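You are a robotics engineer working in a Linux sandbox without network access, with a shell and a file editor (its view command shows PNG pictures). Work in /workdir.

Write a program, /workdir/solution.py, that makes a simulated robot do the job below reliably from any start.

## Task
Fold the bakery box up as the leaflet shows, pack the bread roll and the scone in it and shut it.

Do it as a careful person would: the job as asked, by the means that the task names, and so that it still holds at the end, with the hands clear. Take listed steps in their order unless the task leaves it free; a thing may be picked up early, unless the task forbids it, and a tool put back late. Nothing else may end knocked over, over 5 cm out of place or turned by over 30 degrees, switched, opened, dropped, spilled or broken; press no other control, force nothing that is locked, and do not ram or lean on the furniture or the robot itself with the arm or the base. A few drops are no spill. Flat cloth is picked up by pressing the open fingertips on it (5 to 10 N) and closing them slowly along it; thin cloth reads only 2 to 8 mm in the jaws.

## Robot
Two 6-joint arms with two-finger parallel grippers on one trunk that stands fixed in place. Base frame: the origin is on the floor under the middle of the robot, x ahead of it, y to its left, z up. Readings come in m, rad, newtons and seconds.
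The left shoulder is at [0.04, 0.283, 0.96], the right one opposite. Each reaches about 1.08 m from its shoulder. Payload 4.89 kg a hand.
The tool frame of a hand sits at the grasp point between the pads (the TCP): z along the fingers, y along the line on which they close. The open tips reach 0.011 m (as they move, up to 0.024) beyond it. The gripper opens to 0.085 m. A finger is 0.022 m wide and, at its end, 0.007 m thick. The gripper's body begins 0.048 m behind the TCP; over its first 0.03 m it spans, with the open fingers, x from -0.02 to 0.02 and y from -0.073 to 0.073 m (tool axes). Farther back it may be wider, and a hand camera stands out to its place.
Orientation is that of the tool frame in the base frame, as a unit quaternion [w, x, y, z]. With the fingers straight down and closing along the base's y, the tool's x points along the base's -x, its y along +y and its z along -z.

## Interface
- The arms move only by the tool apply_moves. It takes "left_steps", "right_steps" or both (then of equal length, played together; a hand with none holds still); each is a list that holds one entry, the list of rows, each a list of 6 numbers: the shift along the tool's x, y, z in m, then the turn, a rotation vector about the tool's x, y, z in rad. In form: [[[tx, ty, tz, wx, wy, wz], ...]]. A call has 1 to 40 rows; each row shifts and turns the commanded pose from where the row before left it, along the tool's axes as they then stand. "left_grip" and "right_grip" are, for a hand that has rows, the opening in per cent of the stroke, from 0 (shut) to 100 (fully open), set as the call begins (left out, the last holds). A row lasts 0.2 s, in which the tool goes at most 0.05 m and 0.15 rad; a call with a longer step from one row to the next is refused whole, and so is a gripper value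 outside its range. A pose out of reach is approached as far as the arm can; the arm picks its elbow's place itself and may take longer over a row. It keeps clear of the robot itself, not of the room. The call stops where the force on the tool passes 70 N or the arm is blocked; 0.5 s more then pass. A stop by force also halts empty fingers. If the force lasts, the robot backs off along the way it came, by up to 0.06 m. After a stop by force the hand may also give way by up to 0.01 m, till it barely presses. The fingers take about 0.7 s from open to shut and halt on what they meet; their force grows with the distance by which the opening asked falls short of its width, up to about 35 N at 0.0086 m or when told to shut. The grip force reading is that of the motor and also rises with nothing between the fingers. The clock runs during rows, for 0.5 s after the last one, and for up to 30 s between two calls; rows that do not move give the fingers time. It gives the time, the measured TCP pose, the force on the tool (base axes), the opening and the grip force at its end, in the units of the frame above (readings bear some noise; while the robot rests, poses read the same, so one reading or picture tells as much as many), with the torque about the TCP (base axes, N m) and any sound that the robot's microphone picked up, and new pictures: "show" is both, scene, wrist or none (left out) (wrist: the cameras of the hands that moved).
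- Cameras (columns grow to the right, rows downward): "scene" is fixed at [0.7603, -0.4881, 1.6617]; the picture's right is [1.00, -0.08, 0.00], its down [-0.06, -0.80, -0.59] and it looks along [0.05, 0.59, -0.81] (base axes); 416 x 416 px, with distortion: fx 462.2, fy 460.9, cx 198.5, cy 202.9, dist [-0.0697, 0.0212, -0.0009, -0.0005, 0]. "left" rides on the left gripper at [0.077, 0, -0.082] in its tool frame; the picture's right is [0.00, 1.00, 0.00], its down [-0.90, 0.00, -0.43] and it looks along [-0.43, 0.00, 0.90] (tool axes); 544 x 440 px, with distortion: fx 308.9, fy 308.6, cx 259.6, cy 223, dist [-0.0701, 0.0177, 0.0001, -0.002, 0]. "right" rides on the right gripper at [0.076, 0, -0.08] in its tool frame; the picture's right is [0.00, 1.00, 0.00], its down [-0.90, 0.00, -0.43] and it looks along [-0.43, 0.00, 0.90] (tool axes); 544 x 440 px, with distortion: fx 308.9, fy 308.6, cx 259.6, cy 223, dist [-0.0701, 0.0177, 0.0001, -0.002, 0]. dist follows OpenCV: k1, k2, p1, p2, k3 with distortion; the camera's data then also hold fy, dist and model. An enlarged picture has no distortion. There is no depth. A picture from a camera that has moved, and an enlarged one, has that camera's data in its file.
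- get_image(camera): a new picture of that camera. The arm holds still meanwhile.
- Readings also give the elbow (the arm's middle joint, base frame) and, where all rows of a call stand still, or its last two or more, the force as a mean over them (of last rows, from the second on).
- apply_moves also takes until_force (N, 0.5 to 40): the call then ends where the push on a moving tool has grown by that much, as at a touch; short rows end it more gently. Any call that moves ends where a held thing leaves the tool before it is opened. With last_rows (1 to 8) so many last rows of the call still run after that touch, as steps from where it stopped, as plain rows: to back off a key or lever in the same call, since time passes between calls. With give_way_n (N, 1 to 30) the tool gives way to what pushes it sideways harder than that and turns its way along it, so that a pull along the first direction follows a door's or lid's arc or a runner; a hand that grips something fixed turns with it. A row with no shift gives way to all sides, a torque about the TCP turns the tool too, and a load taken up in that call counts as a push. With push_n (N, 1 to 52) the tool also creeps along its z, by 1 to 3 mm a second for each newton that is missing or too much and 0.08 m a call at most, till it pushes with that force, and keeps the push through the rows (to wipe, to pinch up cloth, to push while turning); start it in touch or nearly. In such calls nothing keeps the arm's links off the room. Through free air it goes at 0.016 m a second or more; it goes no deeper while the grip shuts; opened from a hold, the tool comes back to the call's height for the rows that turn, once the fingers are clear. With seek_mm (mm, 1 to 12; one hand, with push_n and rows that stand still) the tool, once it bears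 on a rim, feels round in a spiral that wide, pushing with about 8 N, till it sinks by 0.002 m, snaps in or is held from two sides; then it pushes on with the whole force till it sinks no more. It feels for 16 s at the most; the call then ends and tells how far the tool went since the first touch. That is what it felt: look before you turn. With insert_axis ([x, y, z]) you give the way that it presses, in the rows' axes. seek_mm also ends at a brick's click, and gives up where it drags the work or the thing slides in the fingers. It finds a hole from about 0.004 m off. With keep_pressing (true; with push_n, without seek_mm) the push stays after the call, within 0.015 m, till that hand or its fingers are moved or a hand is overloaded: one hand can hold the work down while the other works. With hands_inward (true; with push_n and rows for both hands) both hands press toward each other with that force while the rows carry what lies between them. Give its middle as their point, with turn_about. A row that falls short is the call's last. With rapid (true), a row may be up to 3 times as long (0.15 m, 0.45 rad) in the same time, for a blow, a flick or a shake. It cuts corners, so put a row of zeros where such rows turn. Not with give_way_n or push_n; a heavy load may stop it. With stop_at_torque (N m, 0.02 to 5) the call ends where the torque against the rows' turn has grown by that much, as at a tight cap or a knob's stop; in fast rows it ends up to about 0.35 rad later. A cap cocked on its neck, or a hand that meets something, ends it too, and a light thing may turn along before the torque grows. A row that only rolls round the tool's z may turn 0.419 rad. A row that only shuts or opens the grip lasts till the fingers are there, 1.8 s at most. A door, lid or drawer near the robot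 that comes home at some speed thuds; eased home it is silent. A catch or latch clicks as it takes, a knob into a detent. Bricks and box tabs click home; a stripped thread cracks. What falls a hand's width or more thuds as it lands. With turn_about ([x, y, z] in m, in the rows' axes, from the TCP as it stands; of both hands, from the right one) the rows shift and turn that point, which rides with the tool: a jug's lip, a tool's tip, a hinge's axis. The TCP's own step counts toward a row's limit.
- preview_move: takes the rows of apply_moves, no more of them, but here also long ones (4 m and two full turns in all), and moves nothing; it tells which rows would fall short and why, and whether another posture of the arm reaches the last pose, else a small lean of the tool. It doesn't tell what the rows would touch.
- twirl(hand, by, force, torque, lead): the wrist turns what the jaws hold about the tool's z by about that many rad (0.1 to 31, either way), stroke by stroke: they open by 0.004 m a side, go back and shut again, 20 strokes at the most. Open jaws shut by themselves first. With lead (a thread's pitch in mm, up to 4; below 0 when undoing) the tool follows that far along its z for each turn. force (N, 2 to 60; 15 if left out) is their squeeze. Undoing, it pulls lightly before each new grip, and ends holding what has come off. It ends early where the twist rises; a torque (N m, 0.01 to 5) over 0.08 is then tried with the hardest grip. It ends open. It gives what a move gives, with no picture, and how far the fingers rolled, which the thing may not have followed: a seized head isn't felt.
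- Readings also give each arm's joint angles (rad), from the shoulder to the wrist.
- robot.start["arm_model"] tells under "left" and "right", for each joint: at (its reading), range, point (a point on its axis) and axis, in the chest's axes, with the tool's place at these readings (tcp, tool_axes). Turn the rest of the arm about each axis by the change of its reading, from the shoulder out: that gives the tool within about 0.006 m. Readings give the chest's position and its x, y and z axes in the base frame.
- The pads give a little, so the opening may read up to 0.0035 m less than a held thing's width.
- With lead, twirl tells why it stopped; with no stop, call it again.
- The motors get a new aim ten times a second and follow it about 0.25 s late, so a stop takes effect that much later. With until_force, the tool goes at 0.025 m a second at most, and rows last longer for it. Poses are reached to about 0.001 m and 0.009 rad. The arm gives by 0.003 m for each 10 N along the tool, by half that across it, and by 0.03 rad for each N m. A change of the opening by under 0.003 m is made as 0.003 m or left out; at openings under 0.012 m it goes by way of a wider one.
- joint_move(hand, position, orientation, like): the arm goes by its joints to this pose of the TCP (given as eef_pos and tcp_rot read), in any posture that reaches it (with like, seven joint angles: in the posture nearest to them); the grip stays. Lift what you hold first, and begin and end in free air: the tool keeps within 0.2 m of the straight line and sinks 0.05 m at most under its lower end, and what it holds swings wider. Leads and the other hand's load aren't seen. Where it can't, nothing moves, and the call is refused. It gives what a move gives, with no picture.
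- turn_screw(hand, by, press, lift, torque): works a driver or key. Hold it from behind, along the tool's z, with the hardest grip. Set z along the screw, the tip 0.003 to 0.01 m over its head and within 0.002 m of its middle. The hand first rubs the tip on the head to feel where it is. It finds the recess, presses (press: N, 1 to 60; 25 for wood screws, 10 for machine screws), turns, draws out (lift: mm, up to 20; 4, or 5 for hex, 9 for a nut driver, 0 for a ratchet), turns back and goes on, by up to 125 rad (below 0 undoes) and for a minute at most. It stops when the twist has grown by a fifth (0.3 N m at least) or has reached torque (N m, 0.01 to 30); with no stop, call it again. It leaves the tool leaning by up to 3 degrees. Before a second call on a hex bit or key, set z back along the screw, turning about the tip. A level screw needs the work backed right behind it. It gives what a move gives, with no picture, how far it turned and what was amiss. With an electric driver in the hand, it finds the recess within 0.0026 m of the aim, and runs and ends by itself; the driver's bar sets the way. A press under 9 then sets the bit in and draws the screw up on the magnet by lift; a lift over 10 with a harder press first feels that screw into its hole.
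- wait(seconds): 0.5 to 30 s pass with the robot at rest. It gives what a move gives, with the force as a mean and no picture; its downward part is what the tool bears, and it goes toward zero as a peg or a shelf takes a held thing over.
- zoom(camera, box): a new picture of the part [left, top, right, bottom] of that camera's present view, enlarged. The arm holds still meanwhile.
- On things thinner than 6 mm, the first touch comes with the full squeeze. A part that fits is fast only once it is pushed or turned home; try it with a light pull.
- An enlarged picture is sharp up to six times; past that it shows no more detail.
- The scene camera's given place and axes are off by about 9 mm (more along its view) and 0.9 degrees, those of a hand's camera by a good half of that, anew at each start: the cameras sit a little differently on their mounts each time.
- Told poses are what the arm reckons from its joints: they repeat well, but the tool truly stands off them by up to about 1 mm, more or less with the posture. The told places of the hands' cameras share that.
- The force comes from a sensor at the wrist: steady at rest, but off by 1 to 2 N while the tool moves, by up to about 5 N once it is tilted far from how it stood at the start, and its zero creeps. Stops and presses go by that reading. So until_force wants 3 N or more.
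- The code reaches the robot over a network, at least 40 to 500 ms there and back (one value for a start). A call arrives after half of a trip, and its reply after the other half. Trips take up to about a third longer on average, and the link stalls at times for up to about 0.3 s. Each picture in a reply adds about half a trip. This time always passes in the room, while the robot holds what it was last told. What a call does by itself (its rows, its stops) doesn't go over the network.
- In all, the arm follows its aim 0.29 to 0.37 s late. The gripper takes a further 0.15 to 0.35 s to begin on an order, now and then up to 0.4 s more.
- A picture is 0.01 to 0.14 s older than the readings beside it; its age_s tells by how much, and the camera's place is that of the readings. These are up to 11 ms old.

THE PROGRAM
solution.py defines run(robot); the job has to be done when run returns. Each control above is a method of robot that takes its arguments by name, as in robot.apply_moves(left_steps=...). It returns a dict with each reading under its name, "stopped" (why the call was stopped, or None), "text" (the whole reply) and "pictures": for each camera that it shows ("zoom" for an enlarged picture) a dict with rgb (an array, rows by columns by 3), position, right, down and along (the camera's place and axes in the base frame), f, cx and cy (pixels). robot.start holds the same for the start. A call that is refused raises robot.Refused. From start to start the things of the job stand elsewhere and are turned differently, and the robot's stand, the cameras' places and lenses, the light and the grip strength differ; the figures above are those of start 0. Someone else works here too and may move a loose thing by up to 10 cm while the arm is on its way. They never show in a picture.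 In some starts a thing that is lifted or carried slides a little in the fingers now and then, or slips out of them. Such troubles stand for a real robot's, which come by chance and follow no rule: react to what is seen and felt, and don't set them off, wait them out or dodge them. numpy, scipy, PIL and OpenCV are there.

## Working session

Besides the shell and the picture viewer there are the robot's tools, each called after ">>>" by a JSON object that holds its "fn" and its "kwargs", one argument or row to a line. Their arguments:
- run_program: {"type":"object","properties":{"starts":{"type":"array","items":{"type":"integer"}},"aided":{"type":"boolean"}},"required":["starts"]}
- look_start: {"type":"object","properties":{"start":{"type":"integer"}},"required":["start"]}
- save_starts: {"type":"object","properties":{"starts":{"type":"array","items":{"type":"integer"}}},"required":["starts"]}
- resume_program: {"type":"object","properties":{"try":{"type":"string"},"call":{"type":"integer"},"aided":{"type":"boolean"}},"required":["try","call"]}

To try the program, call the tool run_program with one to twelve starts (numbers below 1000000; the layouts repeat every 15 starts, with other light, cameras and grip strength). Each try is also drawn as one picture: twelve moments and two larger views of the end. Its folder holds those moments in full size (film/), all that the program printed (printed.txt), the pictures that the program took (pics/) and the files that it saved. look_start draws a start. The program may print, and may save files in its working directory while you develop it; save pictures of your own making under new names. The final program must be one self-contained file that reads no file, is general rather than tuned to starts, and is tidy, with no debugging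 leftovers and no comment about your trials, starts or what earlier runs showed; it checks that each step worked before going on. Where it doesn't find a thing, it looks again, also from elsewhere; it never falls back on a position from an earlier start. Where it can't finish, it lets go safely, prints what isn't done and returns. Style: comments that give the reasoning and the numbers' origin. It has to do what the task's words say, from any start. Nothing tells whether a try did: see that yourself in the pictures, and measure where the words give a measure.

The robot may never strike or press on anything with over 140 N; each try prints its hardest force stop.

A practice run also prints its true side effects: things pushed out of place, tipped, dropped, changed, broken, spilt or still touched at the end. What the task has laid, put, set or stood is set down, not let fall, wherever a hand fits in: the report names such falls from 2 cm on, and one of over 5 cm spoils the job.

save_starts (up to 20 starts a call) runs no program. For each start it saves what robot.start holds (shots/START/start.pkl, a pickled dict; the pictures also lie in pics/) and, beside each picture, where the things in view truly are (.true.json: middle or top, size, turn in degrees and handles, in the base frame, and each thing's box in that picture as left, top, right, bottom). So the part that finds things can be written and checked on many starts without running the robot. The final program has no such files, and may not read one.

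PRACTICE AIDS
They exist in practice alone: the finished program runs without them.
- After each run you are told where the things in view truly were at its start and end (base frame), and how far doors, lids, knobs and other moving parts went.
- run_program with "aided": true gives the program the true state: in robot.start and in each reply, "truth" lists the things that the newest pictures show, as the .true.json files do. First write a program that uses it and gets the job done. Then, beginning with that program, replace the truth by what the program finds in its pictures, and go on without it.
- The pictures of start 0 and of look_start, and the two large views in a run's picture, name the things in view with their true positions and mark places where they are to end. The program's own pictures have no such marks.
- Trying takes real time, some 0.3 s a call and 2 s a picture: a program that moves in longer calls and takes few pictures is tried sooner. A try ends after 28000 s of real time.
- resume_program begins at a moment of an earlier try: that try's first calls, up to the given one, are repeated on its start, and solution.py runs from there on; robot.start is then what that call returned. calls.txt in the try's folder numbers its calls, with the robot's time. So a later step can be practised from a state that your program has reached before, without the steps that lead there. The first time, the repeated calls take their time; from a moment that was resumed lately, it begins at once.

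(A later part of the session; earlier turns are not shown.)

```bash
cd /workdir; ls -R runs/002_start0; cat runs/002_start0/calls.txt; cat runs/002_start0/pics/*zoom*.json | head -5; python3 -c "
from PIL import Image
import glob
for f in sorted(glob.glob('runs/002_start0/pics/*.png')): print(f, Image.open(f).size)"
```

```text
runs/002_start0:
calls.txt
film
film.png
pics
printed.txt
solution.py

runs/002_start0/film:
00_0s.png
01_0s.png
02_0s.png
03_0s.png
04_0s.png
05_0s.png
06_1s.png
07_1s.png
08_1s.png
09_1s.png
10_1s.png
11_1s.png

runs/002_start0/pics:
000_left.json
000_left.png
000_right.json
000_right.png
000_scene.json
000_scene.png
001_zoom.json
001_zoom.png
002_zoom.json
002_zoom.png
003_zoom.json
003_zoom.png
004_zoom.json
004_zoom.png
1 0.1 s zoom
2 0.4 s zoom
3 0.6 s zoom
4 0.8 s zoom
{"position": [0.7603, -0.4881, 1.6617], "right": [0.997, -0.0775, 0.0], "down": [-0.0624, -0.8029, -0.5928], "along": [0.0459, 0.591, -0.8054], "f": 988.0, "cx": 51.6, "cy": 443.5, "age_s": 0.092}{"position": [0.7603, -0.4881, 1.6617], "right": [0.997, -0.0775, 0.0], "down": [-0.0624, -0.8029, -0.5928], "along": [0.0459, 0.591, -0.8054], "f": 2340.2, "cx": 20.5, "cy": 965.4, "age_s": 0.099}{"position": [0.7603, -0.4881, 1.6617], "right": [0.997, -0.0775, 0.0], "down": [-0.0624, -0.8029, -0.5928], "along": [0.0459, 0.591, -0.8054], "f": 2340.2, "cx": -363.0, "cy": 787.1, "age_s": 0.084}{"position": [0.7603, -0.4881, 1.6617], "right": [0.997, -0.0775, 0.0], "down": [-0.0624, -0.8029, -0.5928], "along": [0.0459, 0.591, -0.8054], "f": 1060.3, "cx": 204.3, "cy": 121.5, "age_s": 0.091}runs/002_start0/pics/000_left.png (544, 440)
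runs/002_start0/pics/000_right.png (544, 440)
runs/002_start0/pics/000_scene.png (416, 416)
runs/002_start0/pics/001_zoom.png (416, 416)
runs/002_start0/pics/002_zoom.png (416, 416)
runs/002_start0/pics/003_zoom.png (416, 416)
runs/002_start0/pics/004_zoom.png (416, 416)
```

```bash
cd /workdir; cat > solution.py <<'E'
import numpy as np
def run(robot):
    for y in (0,35,70):
        for x in (70,125,180):
            robot.zoom(camera='scene', box=[x,y,x+72,y+72])
    robot.zoom(camera='scene', box=[35,130,215,310])
    for y in (135,215):
        for x in (35,115):
            robot.zoom(camera='scene', box=[x,y,x+95,y+95])
E
```

```text
(no output)
```

>>> {"fn": "run_program", "kwargs": {
  "starts": [14]
}}

```text
start 14: the program ran to its end; ended at 3 s after 14 calls; force stops 0; side effects: none; picture: runs/003_start14/film.png
truly, at the start (base frame, m): bakery box middle [0.537, 0.013, 0.741], turned -83.0 degrees; bread roll middle [0.679, -0.282, 0.768], turned -90.0 degrees; bakery box inside top [0.541, 0.014, 0.742], turned -83.0 degrees; scone middle [0.679, -0.378, 0.768], turned -90.0 degrees; bakery box left wall top middle [0.521, 0.149, 0.741], turned to -0.0 degrees (shut 90.0, open 0.0); bakery box left outer wall middle [0.524, 0.12, 0.741], turned to -0.0 degrees (shut 90.0, open 0.0); bakery box left inner wall middle [0.517, 0.178, 0.741], turned to -0.0 degrees (shut 90.0, open 0.0); bakery box left back ear middle [0.601, 0.122, 0.741], turned to 0.0 degrees (shut 90.0, open 0.0); bakery box left front ear middle [0.45, 0.104, 0.741], turned to -0.0 degrees (shut 90.0, open 0.0); bakery box back wall middle [0.615, 0.022, 0.741], turned to -0.0 degrees (shut 90.0, open 0.0); bakery box left lid wing middle [0.681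, 0.124, 0.741], turned to 0.0 degrees (shut 90.0, open 0.0); bakery box front wall middle [0.46, 0.004, 0.741], turned to 0.0 degrees (shut 90.0, open 0.0); bakery box lid middle [0.691, 0.032, 0.741], turned to -0.0 degrees (shut 90.0, open 0.0); bakery box right back ear middle [0.625, -0.078, 0.741], turned to 0.0 degrees (shut 90.0, open 0.0); bakery box right outer wall middle [0.55, -0.094, 0.741], turned to -0.0 degrees (shut 90.0, open 0.0); bakery box tuck flap middle [0.764, 0.041, 0.741], turned to -0.0 degrees (shut 90.0, open 0.0)
truly, at the end (base frame, m): bakery box middle [0.537, 0.013, 0.741], turned -83.0 degrees; bread roll middle [0.679, -0.282, 0.768], turned -90.0 degrees; bakery box inside top [0.541, 0.014, 0.742], turned -83.0 degrees; scone middle [0.679, -0.378, 0.768], turned -90.0 degrees; bakery box left wall top middle [0.521, 0.149, 0.741], turned to -0.0 degrees (shut 90.0, open 0.0); bakery box left outer wall middle [0.524, 0.12, 0.741], turned to -0.0 degrees (shut 90.0, open 0.0); bakery box left inner wall middle [0.517, 0.178, 0.741], turned to -0.0 degrees (shut 90.0, open 0.0); bakery box left back ear middle [0.601, 0.122, 0.741], turned to 0.0 degrees (shut 90.0, open 0.0); bakery box left front ear middle [0.45, 0.104, 0.741], turned to -0.0 degrees (shut 90.0, open 0.0); bakery box back wall middle [0.615, 0.022, 0.741], turned to -0.0 degrees (shut 90.0, open 0.0); bakery box left lid wing middle [0.681, 0.124, 0.741], turned to 0.0 degrees (shut 90.0, open 0.0); bakery box front wall middle [0.46, 0.004, 0.741], turned to 0.0 degrees (shut 90.0, open 0.0); bakery box lid middle [0.691, 0.032, 0.741], turned to -0.0 degrees (shut 90.0, open 0.0); bakery box right back ear middle [0.625, -0.078, 0.741], turned to 0.0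 degrees (shut 90.0, open 0.0); bakery box right outer wall middle [0.55, -0.094, 0.741], turned to -0.0 degrees (shut 90.0, open 0.0); bakery box tuck flap middle [0.764, 0.041, 0.741], turned to -0.0 degrees (shut 90.0, open 0.0)
truly, parts that move: bakery box left wall top turns from 90 (shut) to 0 (open) degrees: -0 at the start, -0 to -0 on the way, -0 at the end; bakery box left outer wall turns from 90 (shut) to 0 (open) degrees: -0 at the start, -0 to -0 on the way, -0 at the end; bakery box left inner wall turns from 90 (shut) to 0 (open) degrees: -0 at the start, -0 to -0 on the way, -0 at the end; bakery box left back ear turns from 90 (shut) to 0 (open) degrees: 0 at the start, 0 to 0 on the way, 0 at the end; bakery box left front ear turns from 90 (shut) to 0 (open) degrees: -0 at the start, -0 to -0 on the way, -0 at the end; bakery box back wall turns from 90 (shut) to 0 (open) degrees: -0 at the start, -0 to -0 on the way, -0 at the end; bakery box left lid wing turns from 90 (shut) to 0 (open) degrees: 0 at the start, 0 to 0 on the way, 0 at the end; bakery box front wall turns from 90 (shut) to 0 (open) degrees: 0 at the start, 0 to 0 on the way, 0 at the end
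```

```bash
cd /workdir; mkdir -p tools; cat > tools/mont.py <<'E'
import sys
from PIL import Image, ImageDraw
out=sys.argv[1]; cols=int(sys.argv[2]); fs=sys.argv[3:]
ims=[Image.open(f).convert('RGB') for f in fs]
w=max(i.size[0] for i in ims); h=max(i.size[1] for i in ims)
W=Image.new('RGB',(w*cols,h*((len(ims)+cols-1)//cols)))
d=ImageDraw.Draw(W)
for i,im in enumerate(ims):
    W.paste(im,(w*(i%cols),h*(i//cols))); d.text((w*(i%cols)+3,h*(i//cols)+3),fs[i].split('/')[-1],fill=(255,0,0))
W.save(out)
E
python3 tools/mont.py /tmp/a.png 3 runs/003_start14/pics/00[1-9]_zoom.png; python3 tools/mont.py /tmp/b.png 2 runs/003_start14/pics/01[1-4]_zoom.png
```

```text
(no output)
```

View /tmp/a.png

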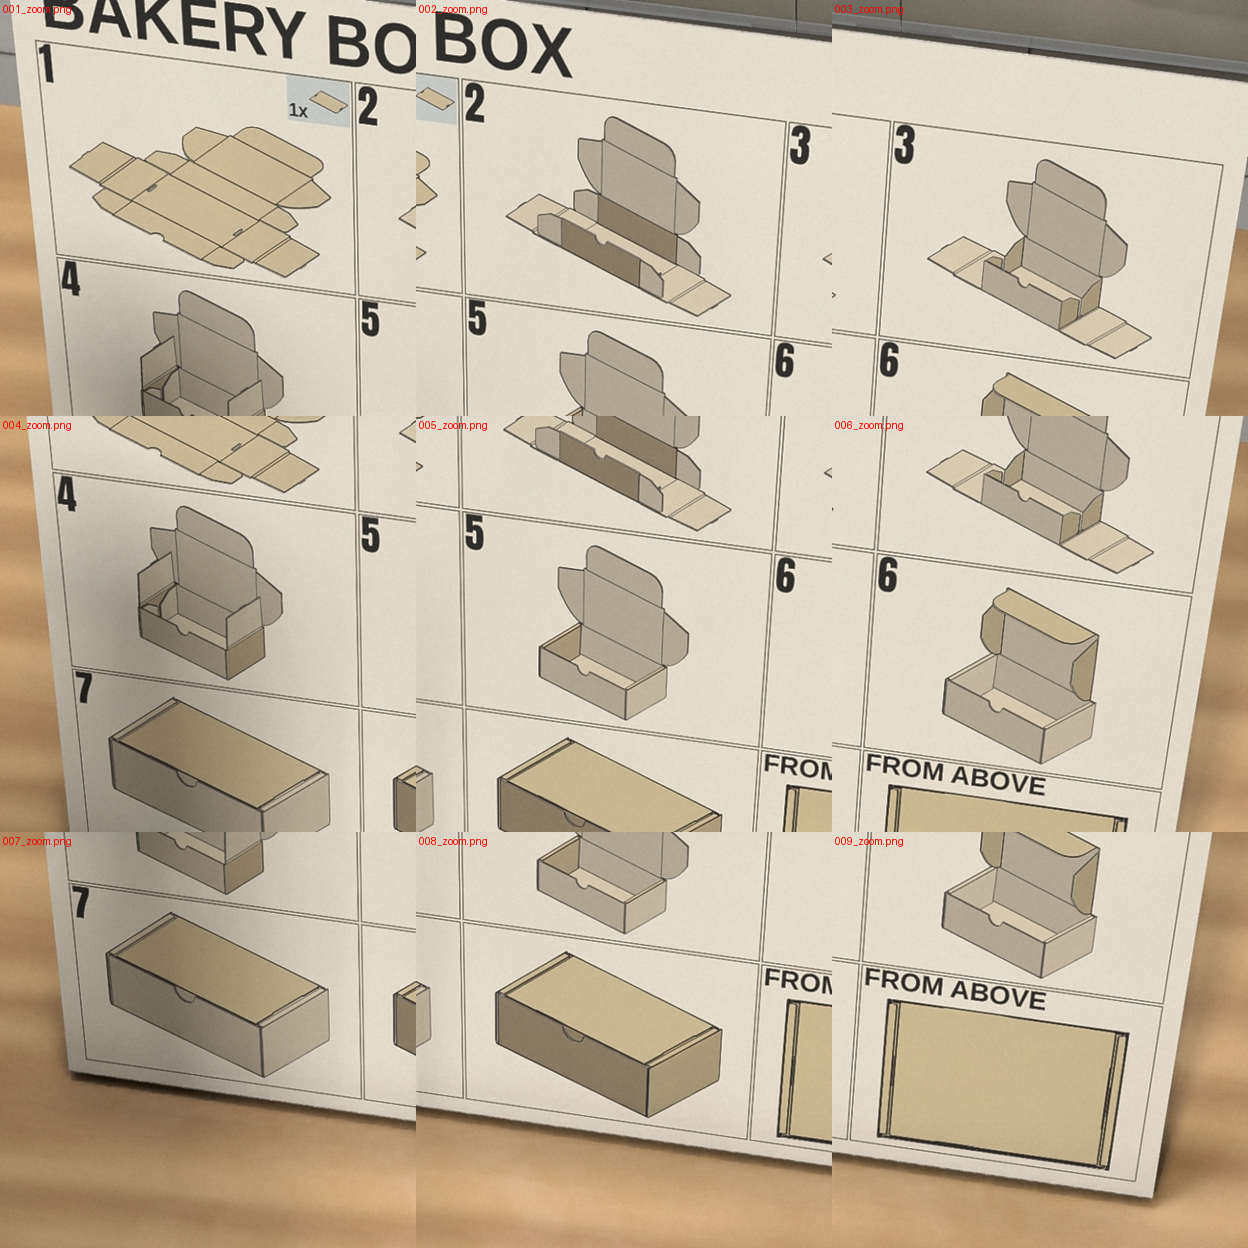

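View /tmp/b.png

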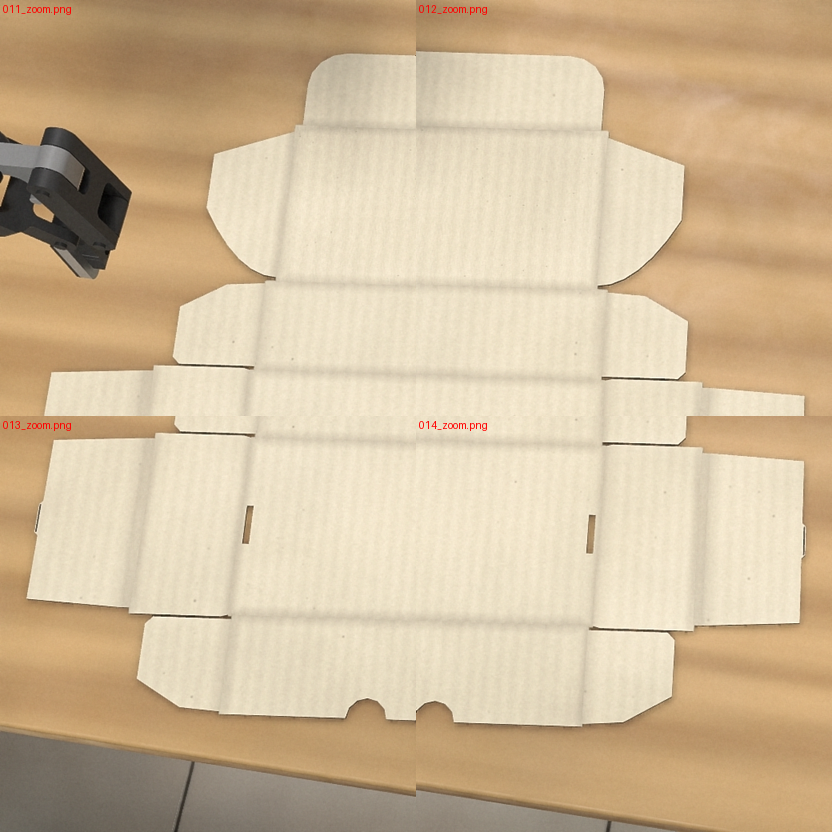

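```bash
cd /workdir; mkdir -p dev; cat > dev/lib.py <<'E'
import numpy as np, cv2, time
from scipy.spatial.transform import Rotation as Rot
np.set_printoptions(precision=4, suppress=True, linewidth=200)
D = np.pi/180
def unit(v):
    v=np.asarray(v,float); return v/np.linalg.norm(v)
def pose(p,R):
    T=np.eye(4); T[:3,:3]=R; T[:3,3]=p; return T
def rot(axis,deg): return Rot.from_rotvec(unit(axis)*deg*D).as_matrix()
def frame(z,y=None,x=None):
    z=unit(z)
    if y is not None:
        y=np.asarray(y,float); y=unit(y-z*(y@z)); x=np.cross(y,z)
    else:
        x=np.asarray(x,float); x=unit(x-z*(x@z)); y=np.cross(z,x)
    return np.stack([x,y,z],1)
def interp(A,B,t):
    w=Rot.from_matrix(A[:3,:3].T@B[:3,:3]).as_rotvec()
    return pose(A[:3,3]*(1-t)+B[:3,3]*t, A[:3,:3]@Rot.from_rotvec(w*t).as_matrix())
def gap(A,B):
    return np.linalg.norm(A[:3,3]-B[:3,3]), Rot.from_matrix(A[:3,:3].T@B[:3,:3]).magnitude()
def row(A,B):
    M=np.linalg.inv(A)@B
    return [float(v) for v in np.r_[M[:3,3],Rot.from_matrix(M[:3,:3]).as_rotvec()]]
class Bot:
    def __init__(s,robot):
        s.r=robot; s.last=robot.start; s.truth={}
        s.note(robot.start)
    def note(s,rep):
        if 'left_eef_pos' in rep: s.last=rep
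        t=rep.get('truth')
        if t:
            for th in (t['things'] if isinstance(t,dict) else t): s.truth[th['name']]=th
        return rep
    def T(s,h):
        q=s.last[h+'_tcp_rot']
        return pose(s.last[h+'_eef_pos'],Rot.from_quat([q[1],q[2],q[3],q[0]]).as_matrix())
    def F(s,h): return np.array(s.last[h+'_contact_force'])
    def go(s,left=None,right=None,step=0.04,turn=0.13,lg=None,rg=None,hold=0,**kw):
        paths={h:(p if isinstance(p,list) else [p]) for h,p in (('left',left),('right',right)) if p is not None}
        n=max(len(p) for p in paths.values())
        cur={h:s.T(h) for h in paths}; seq={h:[] for h in paths}
        for i in range(n):
            tg={h:p[min(i,len(p)-1)] for h,p in paths.items()}
            k=1
            for h in paths:
                d,a=gap(cur[h],tg[h]); k=max(k,int(np.ceil(d/step)),int(np.ceil(a/turn)))
            for h in paths:
                seq[h]+=[interp(cur[h],tg[h],(j+1)/k) for j in range(k)]; cur[h]=tg[h]
        for h in paths: seq[h]+=[cur[h]]*hold
        N=len(seq[h]); i=0
        while i<N:
            a=dict(kw)
            if i+40<N: a.pop('show',None)
            for h in paths:
                P=[s.T(h)]+seq[h][i:i+40]
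                a[h+'_steps']=[[row(P[j],P[j+1]) for j in range(len(P)-1)]]
            if lg is not None: a['left_grip']=lg
            if rg is not None: a['right_grip']=rg
            rep=s.note(s.r.apply_moves(**a)); i+=40
            if rep['stopped']: print('   stopped:',rep['stopped']); break
        return rep
    def box(s):
        b=s.truth['bakery box']; y=b['yaw']
        return pose([b['centre'][0],b['centre'][1],0.74],rot([0,0,1],y))
    def angles(s):
        return {k[11:]:v['now'] for k,v in s.truth.items() if 'now' in v}
E
cat > dev/e1.py <<'E'
def run(robot):
    b=Bot(robot); B=b.box()
    # camera straight down over the blank
    Rl=rot([0,0,1],-83+90)@frame([-0.43,0,-0.903],y=[0,1,0])
    def cam_at(p): 
        P=(B@np.r_[p,1])[:3]; return pose(P-Rl@np.array([0.077,0,-0.082]),Rl)
    for p in ([0,0.06,0.42],[-0.1,0.0,0.25],[0.1,0.0,0.25],[0,0.14,0.25]):
        r=b.go(left=cam_at(p),show='wrist',hold=2); print(gap(b.T('left'),cam_at(p)))
        if p[2]>0.4: print(r['text']); print(r.keys())
        else:
            robot.zoom(camera='left',box=[110,70,410,320])
    # touch the table
    Rd=frame([0,0,-1],y=[0,1,0])
    P=(B@np.r_[-0.16,0.12,0.06,1])[:3]
    b.go(left=pose(P,Rd),lg=0,hold=3)
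    r=b.go(left=pose(P-[0,0,0.05],Rd),step=0.003,until_force=4); print(r['text'])
    for i in range(2):
        r=b.note(robot.apply_moves(left_steps=[[[0]*6]*3])); print(r['left_eef_pos'],r['left_contact_force'],r['time_s'])
    for i in range(4):
        r=b.note(robot.apply_moves(left_steps=[[[0,0,0.001,0,0,0]]+[[0]*6]*3])); print(r['left_eef_pos'],r['left_contact_force'],r['time_s'])
    for i in range(2):
        r=b.note(robot.apply_moves(left_steps=[[[0]*6]*3])); print(r['left_eef_pos'],r['left_contact_force'],r['time_s'])
    r=b.note(robot.apply_moves(right_steps=[[[0]*6]*3])); print(r['left_eef_pos'],r['left_contact_force'],r['time_s'])
    for i in range(6):
        r=b.note(robot.apply_moves(left_steps=[[[0,0,-0.001,0,0,0]]+[[0]*6]*3])); print(r['left_eef_pos'],r['left_contact_force'],r['time_s'])
    # gripper pictures from the other hand
    Rr=frame([0,0.903,0.43*-1],x=[0,0,1])
    G=np.array([0.55,0.12,0.95])
    b.go(left=pose(G,Rd))
    c=G+[0,-0.3,0.06]
    Rr=frame([0,0.903,0.43],x=[0,0,1])
    r=b.go(right=pose(c-Rr@np.array([0.076,0,-0.08]),Rr),show='wrist'); print(gap(b.T('right'),pose(c-Rr@np.array([0.076,0,-0.08]),Rr)))
    for yaw,g in ((0,0),(90,0),(90,100),(90,40)):
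        b.go(left=pose(G,rot([0,0,1],yaw)@Rd),lg=g,hold=5); print(b.T('left'),b.last['left_gripper_width'])
        robot.get_image(camera='right')
        robot.zoom(camera='right',box=[160,160,360,320])
E
cat dev/lib.py dev/e1.py > solution.py
```

```text
(no output)
```

>>> {"fn": "run_program", "kwargs": {
  "starts": [14],
  "aided": true
}}

```text
start 14: the program ran to its end; ended at 56 s after 38 calls; force stops 0; side effects: none; picture: runs/004_start14/film.png
truly, at the start (base frame, m): bakery box middle [0.537, 0.013, 0.741], turned -83.0 degrees; bread roll middle [0.679, -0.282, 0.768], turned -90.0 degrees; bakery box inside top [0.541, 0.014, 0.742], turned -83.0 degrees; scone middle [0.679, -0.378, 0.768], turned -90.0 degrees; bakery box left wall top middle [0.521, 0.149, 0.741], turned to -0.0 degrees (shut 90.0, open 0.0); bakery box left outer wall middle [0.524, 0.12, 0.741], turned to -0.0 degrees (shut 90.0, open 0.0); bakery box left inner wall middle [0.517, 0.178, 0.741], turned to -0.0 degrees (shut 90.0, open 0.0); bakery box left back ear middle [0.601, 0.122, 0.741], turned to 0.0 degrees (shut 90.0, open 0.0); bakery box left front ear middle [0.45, 0.104, 0.741], turned to -0.0 degrees (shut 90.0, open 0.0); bakery box back wall middle [0.615, 0.022, 0.741], turned to -0.0 degrees (shut 90.0, open 0.0); bakery box left lid wing middle [0.681, 0.124, 0.741], turned to 0.0 degrees (shut 90.0, open 0.0); bakery box front wall middle [0.46, 0.004, 0.741], turned to 0.0 degrees (shut 90.0, open 0.0); bakery box lid middle [0.691, 0.032, 0.741], turned to -0.0 degrees (shut 90.0, open 0.0); bakery box right back ear middle [0.625, -0.078, 0.741], turned to 0.0 degrees (shut 90.0, open 0.0); bakery box right outer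 wall middle [0.55, -0.094, 0.741], turned to -0.0 degrees (shut 90.0, open 0.0); bakery box tuck flap middle [0.764, 0.041, 0.741], turned to -0.0 degrees (shut 90.0, open 0.0)
truly, at the end (base frame, m): bakery box middle [0.537, 0.013, 0.741], turned -83.0 degrees; bread roll middle [0.679, -0.282, 0.768], turned -90.0 degrees; bakery box inside top [0.541, 0.014, 0.742], turned -83.0 degrees; scone middle [0.679, -0.378, 0.768], turned -90.0 degrees; bakery box left outer wall middle [0.524, 0.12, 0.741], turned to -0.0 degrees (shut 90.0, open 0.0); bakery box left wall top middle [0.521, 0.149, 0.741], turned to -0.0 degrees (shut 90.0, open 0.0); bakery box left back ear middle [0.601, 0.122, 0.741], turned to 0.0 degrees (shut 90.0, open 0.0); bakery box left inner wall middle [0.517, 0.178, 0.741], turned to -0.0 degrees (shut 90.0, open 0.0); bakery box left front ear middle [0.45, 0.104, 0.741], turned to -0.0 degrees (shut 90.0, open 0.0); bakery box back wall middle [0.615, 0.022, 0.741], turned to -0.0 degrees (shut 90.0, open 0.0); bakery box left lid wing middle [0.681, 0.124, 0.741], turned to 0.0 degrees (shut 90.0, open 0.0); bakery box front wall middle [0.46, 0.004, 0.741], turned to 0.0 degrees (shut 90.0, open 0.0); bakery box lid middle [0.691, 0.032, 0.741], turned to -0.0 degrees (shut 90.0, open 0.0); bakery box right back ear middle [0.625, -0.078, 0.741], turned to 0.0 degrees (shut 90.0, open 0.0); bakery box right outer wall middle [0.55, -0.094, 0.741], turned to -0.0 degrees (shut 90.0, open 0.0); bakery box right front ear middle [0.474, -0.096, 0.741], turned to -0.0 degrees (shut 90.0, open 0.0)
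truly, parts that move: bakery box left wall top turns from 90 (shut) to 0 (open) degrees: -0 at the start, -0 to -0 on the way, -0 at the end; bakery box left outer wall turns from 90 (shut) to 0 (open) degrees: -0 at the start, -0 to -0 on the way, -0 at the end; bakery box left inner wall turns from 90 (shut) to 0 (open) degrees: -0 at the start, -0 to -0 on the way, -0 at the end; bakery box left back ear turns from 90 (shut) to 0 (open) degrees: 0 at the start, 0 to 0 on the way, 0 at the end; bakery box left front ear turns from 90 (shut) to 0 (open) degrees: -0 at the start, -0 to -0 on the way, -0 at the end; bakery box back wall turns from 90 (shut) to 0 (open) degrees: -0 at the start, -0 to -0 on the way, -0 at the end; bakery box left lid wing turns from 90 (shut) to 0 (open) degrees: 0 at the start, 0 to 0 on the way, 0 at the end; bakery box front wall turns from 90 (shut) to 0 (open) degrees: 0 at the start, 0 to 0 on the way, 0 at the end
nded pose now lies on the row's line, as far along as the tool got
time_s: 15.9
left_eef_pos: [0.637, 0.186, 0.7639]
left_tcp_rot: [-0.003, 0.002, 1.0, -0.001]
left_contact_force: [-0.4, 0.1, 1.0]
left_ft_torque: [-0.03, -0.07, 0.02]
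left_gripper_width: 0.0
left_finger_force: 17.5
left_joint angles: [0.168, 0.634, 0.0, 1.792, 2.423, 1.569, 0.164]
left_elbow: [0.307, 0.3709, 1.3021]
right_eef_pos: [0.5225, -0.4263, 1.0587]
right_tcp_rot: [0.0, 0.0, 1.0, 0.0]
right_contact_force: [-0.2, 0.3, 0.5]
right_ft_torque: [-0.05, -0.03, 0.01]
right_gripper_width: 0.0852
right_finger_force: 0.0
right_joint angles: [-0.307, -0.094, 0.0, 1.878, 1.782, 1.571, -0.307]
right_elbow: [0.024, -0.4011, 1.383]
left joints allow a turn about the tool's z of: [3.142, -2.793]
chest position: [-0.0002, 0.0001, 0.9601]
chest axes: [[1.0, 0.0, 0.0], [0.0, 1.0, 0.0], [0.0, 0.0, 1.0]]
stopped in row 15 (left hand): the force on the tool changed by as much as was asked; the commanded pose now lies on the row's line, as far along as the tool got
[0.637, 0.186, 0.764] [-0.4, 0.2, 0.2] 17.3
[0.637, 0.186, 0.7639] [-0.3, 0.2, 0.2] 18.7
[0.637, 0.186, 0.7639] [-0.9, 0.4, 2.6] 20.3
[0.637, 0.186, 0.7639] [-1.6, 0.6, 5.0] 21.9
[0.6369, 0.186, 0.7639] [-2.3, 0.7, 7.5] 23.5
[0.6369, 0.186, 0.7639] [-3.3, 1.0, 9.7] 25.1
[0.6369, 0.1859, 0.7639] [-3.2, 1.1, 9.6] 26.6
[0.6369, 0.1859, 0.7639] [-3.2, 1.0, 9.8] 28.0
[0.6369, 0.1859, 0.7639] [-3.2, 1.1, 9.8] 29.4
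[0.6369, 0.1859, 0.7639] [-2.5, 0.8, 7.2] 31.0
[0.6369, 0.1859, 0.7639] [-2.0, 0.7, 5.0] 32.6
[0.6369, 0.1859, 0.7639] [-0.9, 0.4, 2.7] 34.3
[0.6369, 0.1859, 0.7639] [0.1, 0.3, 0.5] 35.9
[0.6369, 0.1859, 0.765] [-0.2, 0.2, -0.3] 37.5
[0.6367, 0.1862, 0.766] [-0.1, -0.2, -0.1] 39.1
   stopped: stopped in row 9 (right hand): the arm was blocked (forearm on something outside); the commanded pose is now the measured one
(np.float64(0.2212411073399384), 1.5254750197053568)
[[-1.     -0.006   0.002   0.5497]
 [-0.006   1.     -0.002   0.1199]
 [-0.002  -0.002  -1.      0.9504]
 [ 0.      0.      0.      1.    ]] 0.0
[[-0.0057 -1.     -0.0014  0.5496]
 [-1.      0.0057 -0.0014  0.1199]
 [ 0.0014  0.0014 -1.      0.9504]
 [ 0.      0.      0.      1.    ]] 0.0
[[ 0.0014 -1.      0.      0.5505]
 [-1.     -0.0014 -0.0028  0.1202]
 [ 0.0028  0.     -1.      0.9493]
 [ 0.      0.      0.      1.    ]] 0.0848
[[ 0.0028 -1.     -0.      0.5499]
 [-1.     -0.0028  0.0057  0.1201]
 [-0.0057 -0.     -1.      0.9503]
 [ 0.      0.      0.      1.    ]] 0.034
```

```bash
cd /workdir; head -c 2500 runs/004_start14/printed.txt; ls runs/004_start14/pics/*.png; P=runs/004_start14/pics; python3 tools/mont.py /tmp/a.png 3 $(ls $P/*.png | sed -n 4,16p)
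```

```text
(np.float64(0.00047210219162189697), 0.004449451697640394)
time_s: 2.0
left_eef_pos: [0.631, 0.0246, 1.053]
left_tcp_rot: [-0.222, -0.06, 0.973, -0.014]
left_contact_force: [-0.4, 1.0, 0.5]
left_mean force: [-1.18, 0.37, 1.4]
left_ft_torque: [-0.13, -0.12, 0.08]
left_gripper_width: 0.0852
left_finger_force: 0.0
left_joint angles: [0.342, 0.724, 0.0, 0.764, 1.082, 1.375, 0.424]
left_elbow: [0.3233, 0.3191, 1.2781]
right_eef_pos: [0.5226, -0.4263, 1.0586]
right_tcp_rot: [0.0, 0.0, 1.0, 0.0]
right_contact_force: [0.6, 0.4, 0.4]
right_mean force: [0.3, 0.28, 0.24]
right_ft_torque: [-0.08, 0.08, 0.0]
right_gripper_width: 0.0852
right_finger_force: 0.1
right_joint angles: [-0.307, -0.094, 0.0, 1.878, 1.782, 1.571, -0.307]
right_elbow: [0.024, -0.4011, 1.383]
left joints allow a turn about the tool's z of: [3.491, -2.618]
chest position: [-0.0001, 0.0001, 0.9601]
chest axes: [[1.0, -0.0001, 0.0], [0.0001, 1.0, 0.0], [0.0, 0.0, 1.0]]
dict_keys(['stopped', 'text', 'time_s', 'left_eef_pos', 'left_tcp_rot', 'left_contact_force', 'left_mean force', 'left_ft_torque', 'left_gripper_width', 'left_finger_force', 'left_joint angles', 'left_elbow', 'right_eef_pos', 'right_tcp_rot', 'right_contact_force', 'right_mean force', 'right_ft_torque', 'right_gripper_width', 'right_finger_force', 'right_joint angles', 'right_elbow', "left joints allow a turn about the tool's z of", 'chest position', 'chest axes', 'truth', 'pictures'])
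(np.float64(0.000603152251426931), 0.002436520289859281)
(np.float64(0.000473848880519491), 0.002436520289859281)
(np.float64(0.00025628054580073), 0.002436520289859281)
   stopped: stopped in row 15 (left hand): the force on the tool changed by as much as was asked; the commanded pose now lies on the row's line, as far along as the tool got
time_s: 15.9
left_eef_pos: [0.637, 0.186, 0.7639]
left_tcp_rot: [-0.003, 0.002, 1.0, -0.001]
left_contact_force: [-0.4, 0.1, 1.0]
left_ft_torque: [-0.03, -0.07, 0.02]
left_gripper_width: 0.0
left_finger_force: 17.5
left_joint angles: [0.168, 0.634, 0.0, 1.792, 2.423, 1.569, 0.164]
left_elbow: [0.307, 0.3709, 1.3021]
right_eef_pos: [0.5225, -0.4263, 1.0587]
right_tcp_rot: [0.0, 0.0, 1.0, 0.0]
right_contact_force: [-0.2, 0.3, 0.5]
right_ft_torque: [-0.05, -0.03, 0.01]
right_gripper_width: 0.0852
right_finger_force: 0.0
right_joint angles: [-0.307, -0.094, 0.0, 1.878, 1.782, 1.571, -0.307]
right_elbow: [0.024, -0.4011, 1.383]
left joints allow a turn about the tool's z of: [3.142, -2.793]
chest position: [-0.0002, 0.00runs/004_start14/pics/000_left.png
runs/004_start14/pics/000_right.png
runs/004_start14/pics/000_scene.png
runs/004_start14/pics/001_left.png
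runs/004_start14/pics/002_left.png
runs/004_start14/pics/003_zoom.png
runs/004_start14/pics/004_left.png
runs/004_start14/pics/006_zoom.png
runs/004_start14/pics/007_left.png
runs/004_start14/pics/008_zoom.png
runs/004_start14/pics/032_right.png
runs/004_start14/pics/035_right.png
runs/004_start14/pics/036_zoom.png
runs/004_start14/pics/039_right.png
runs/004_start14/pics/040_zoom.png
runs/004_start14/pics/042_right.png
runs/004_start14/pics/043_zoom.png
runs/004_start14/pics/045_right.png
runs/004_start14/pics/046_zoom.png
```

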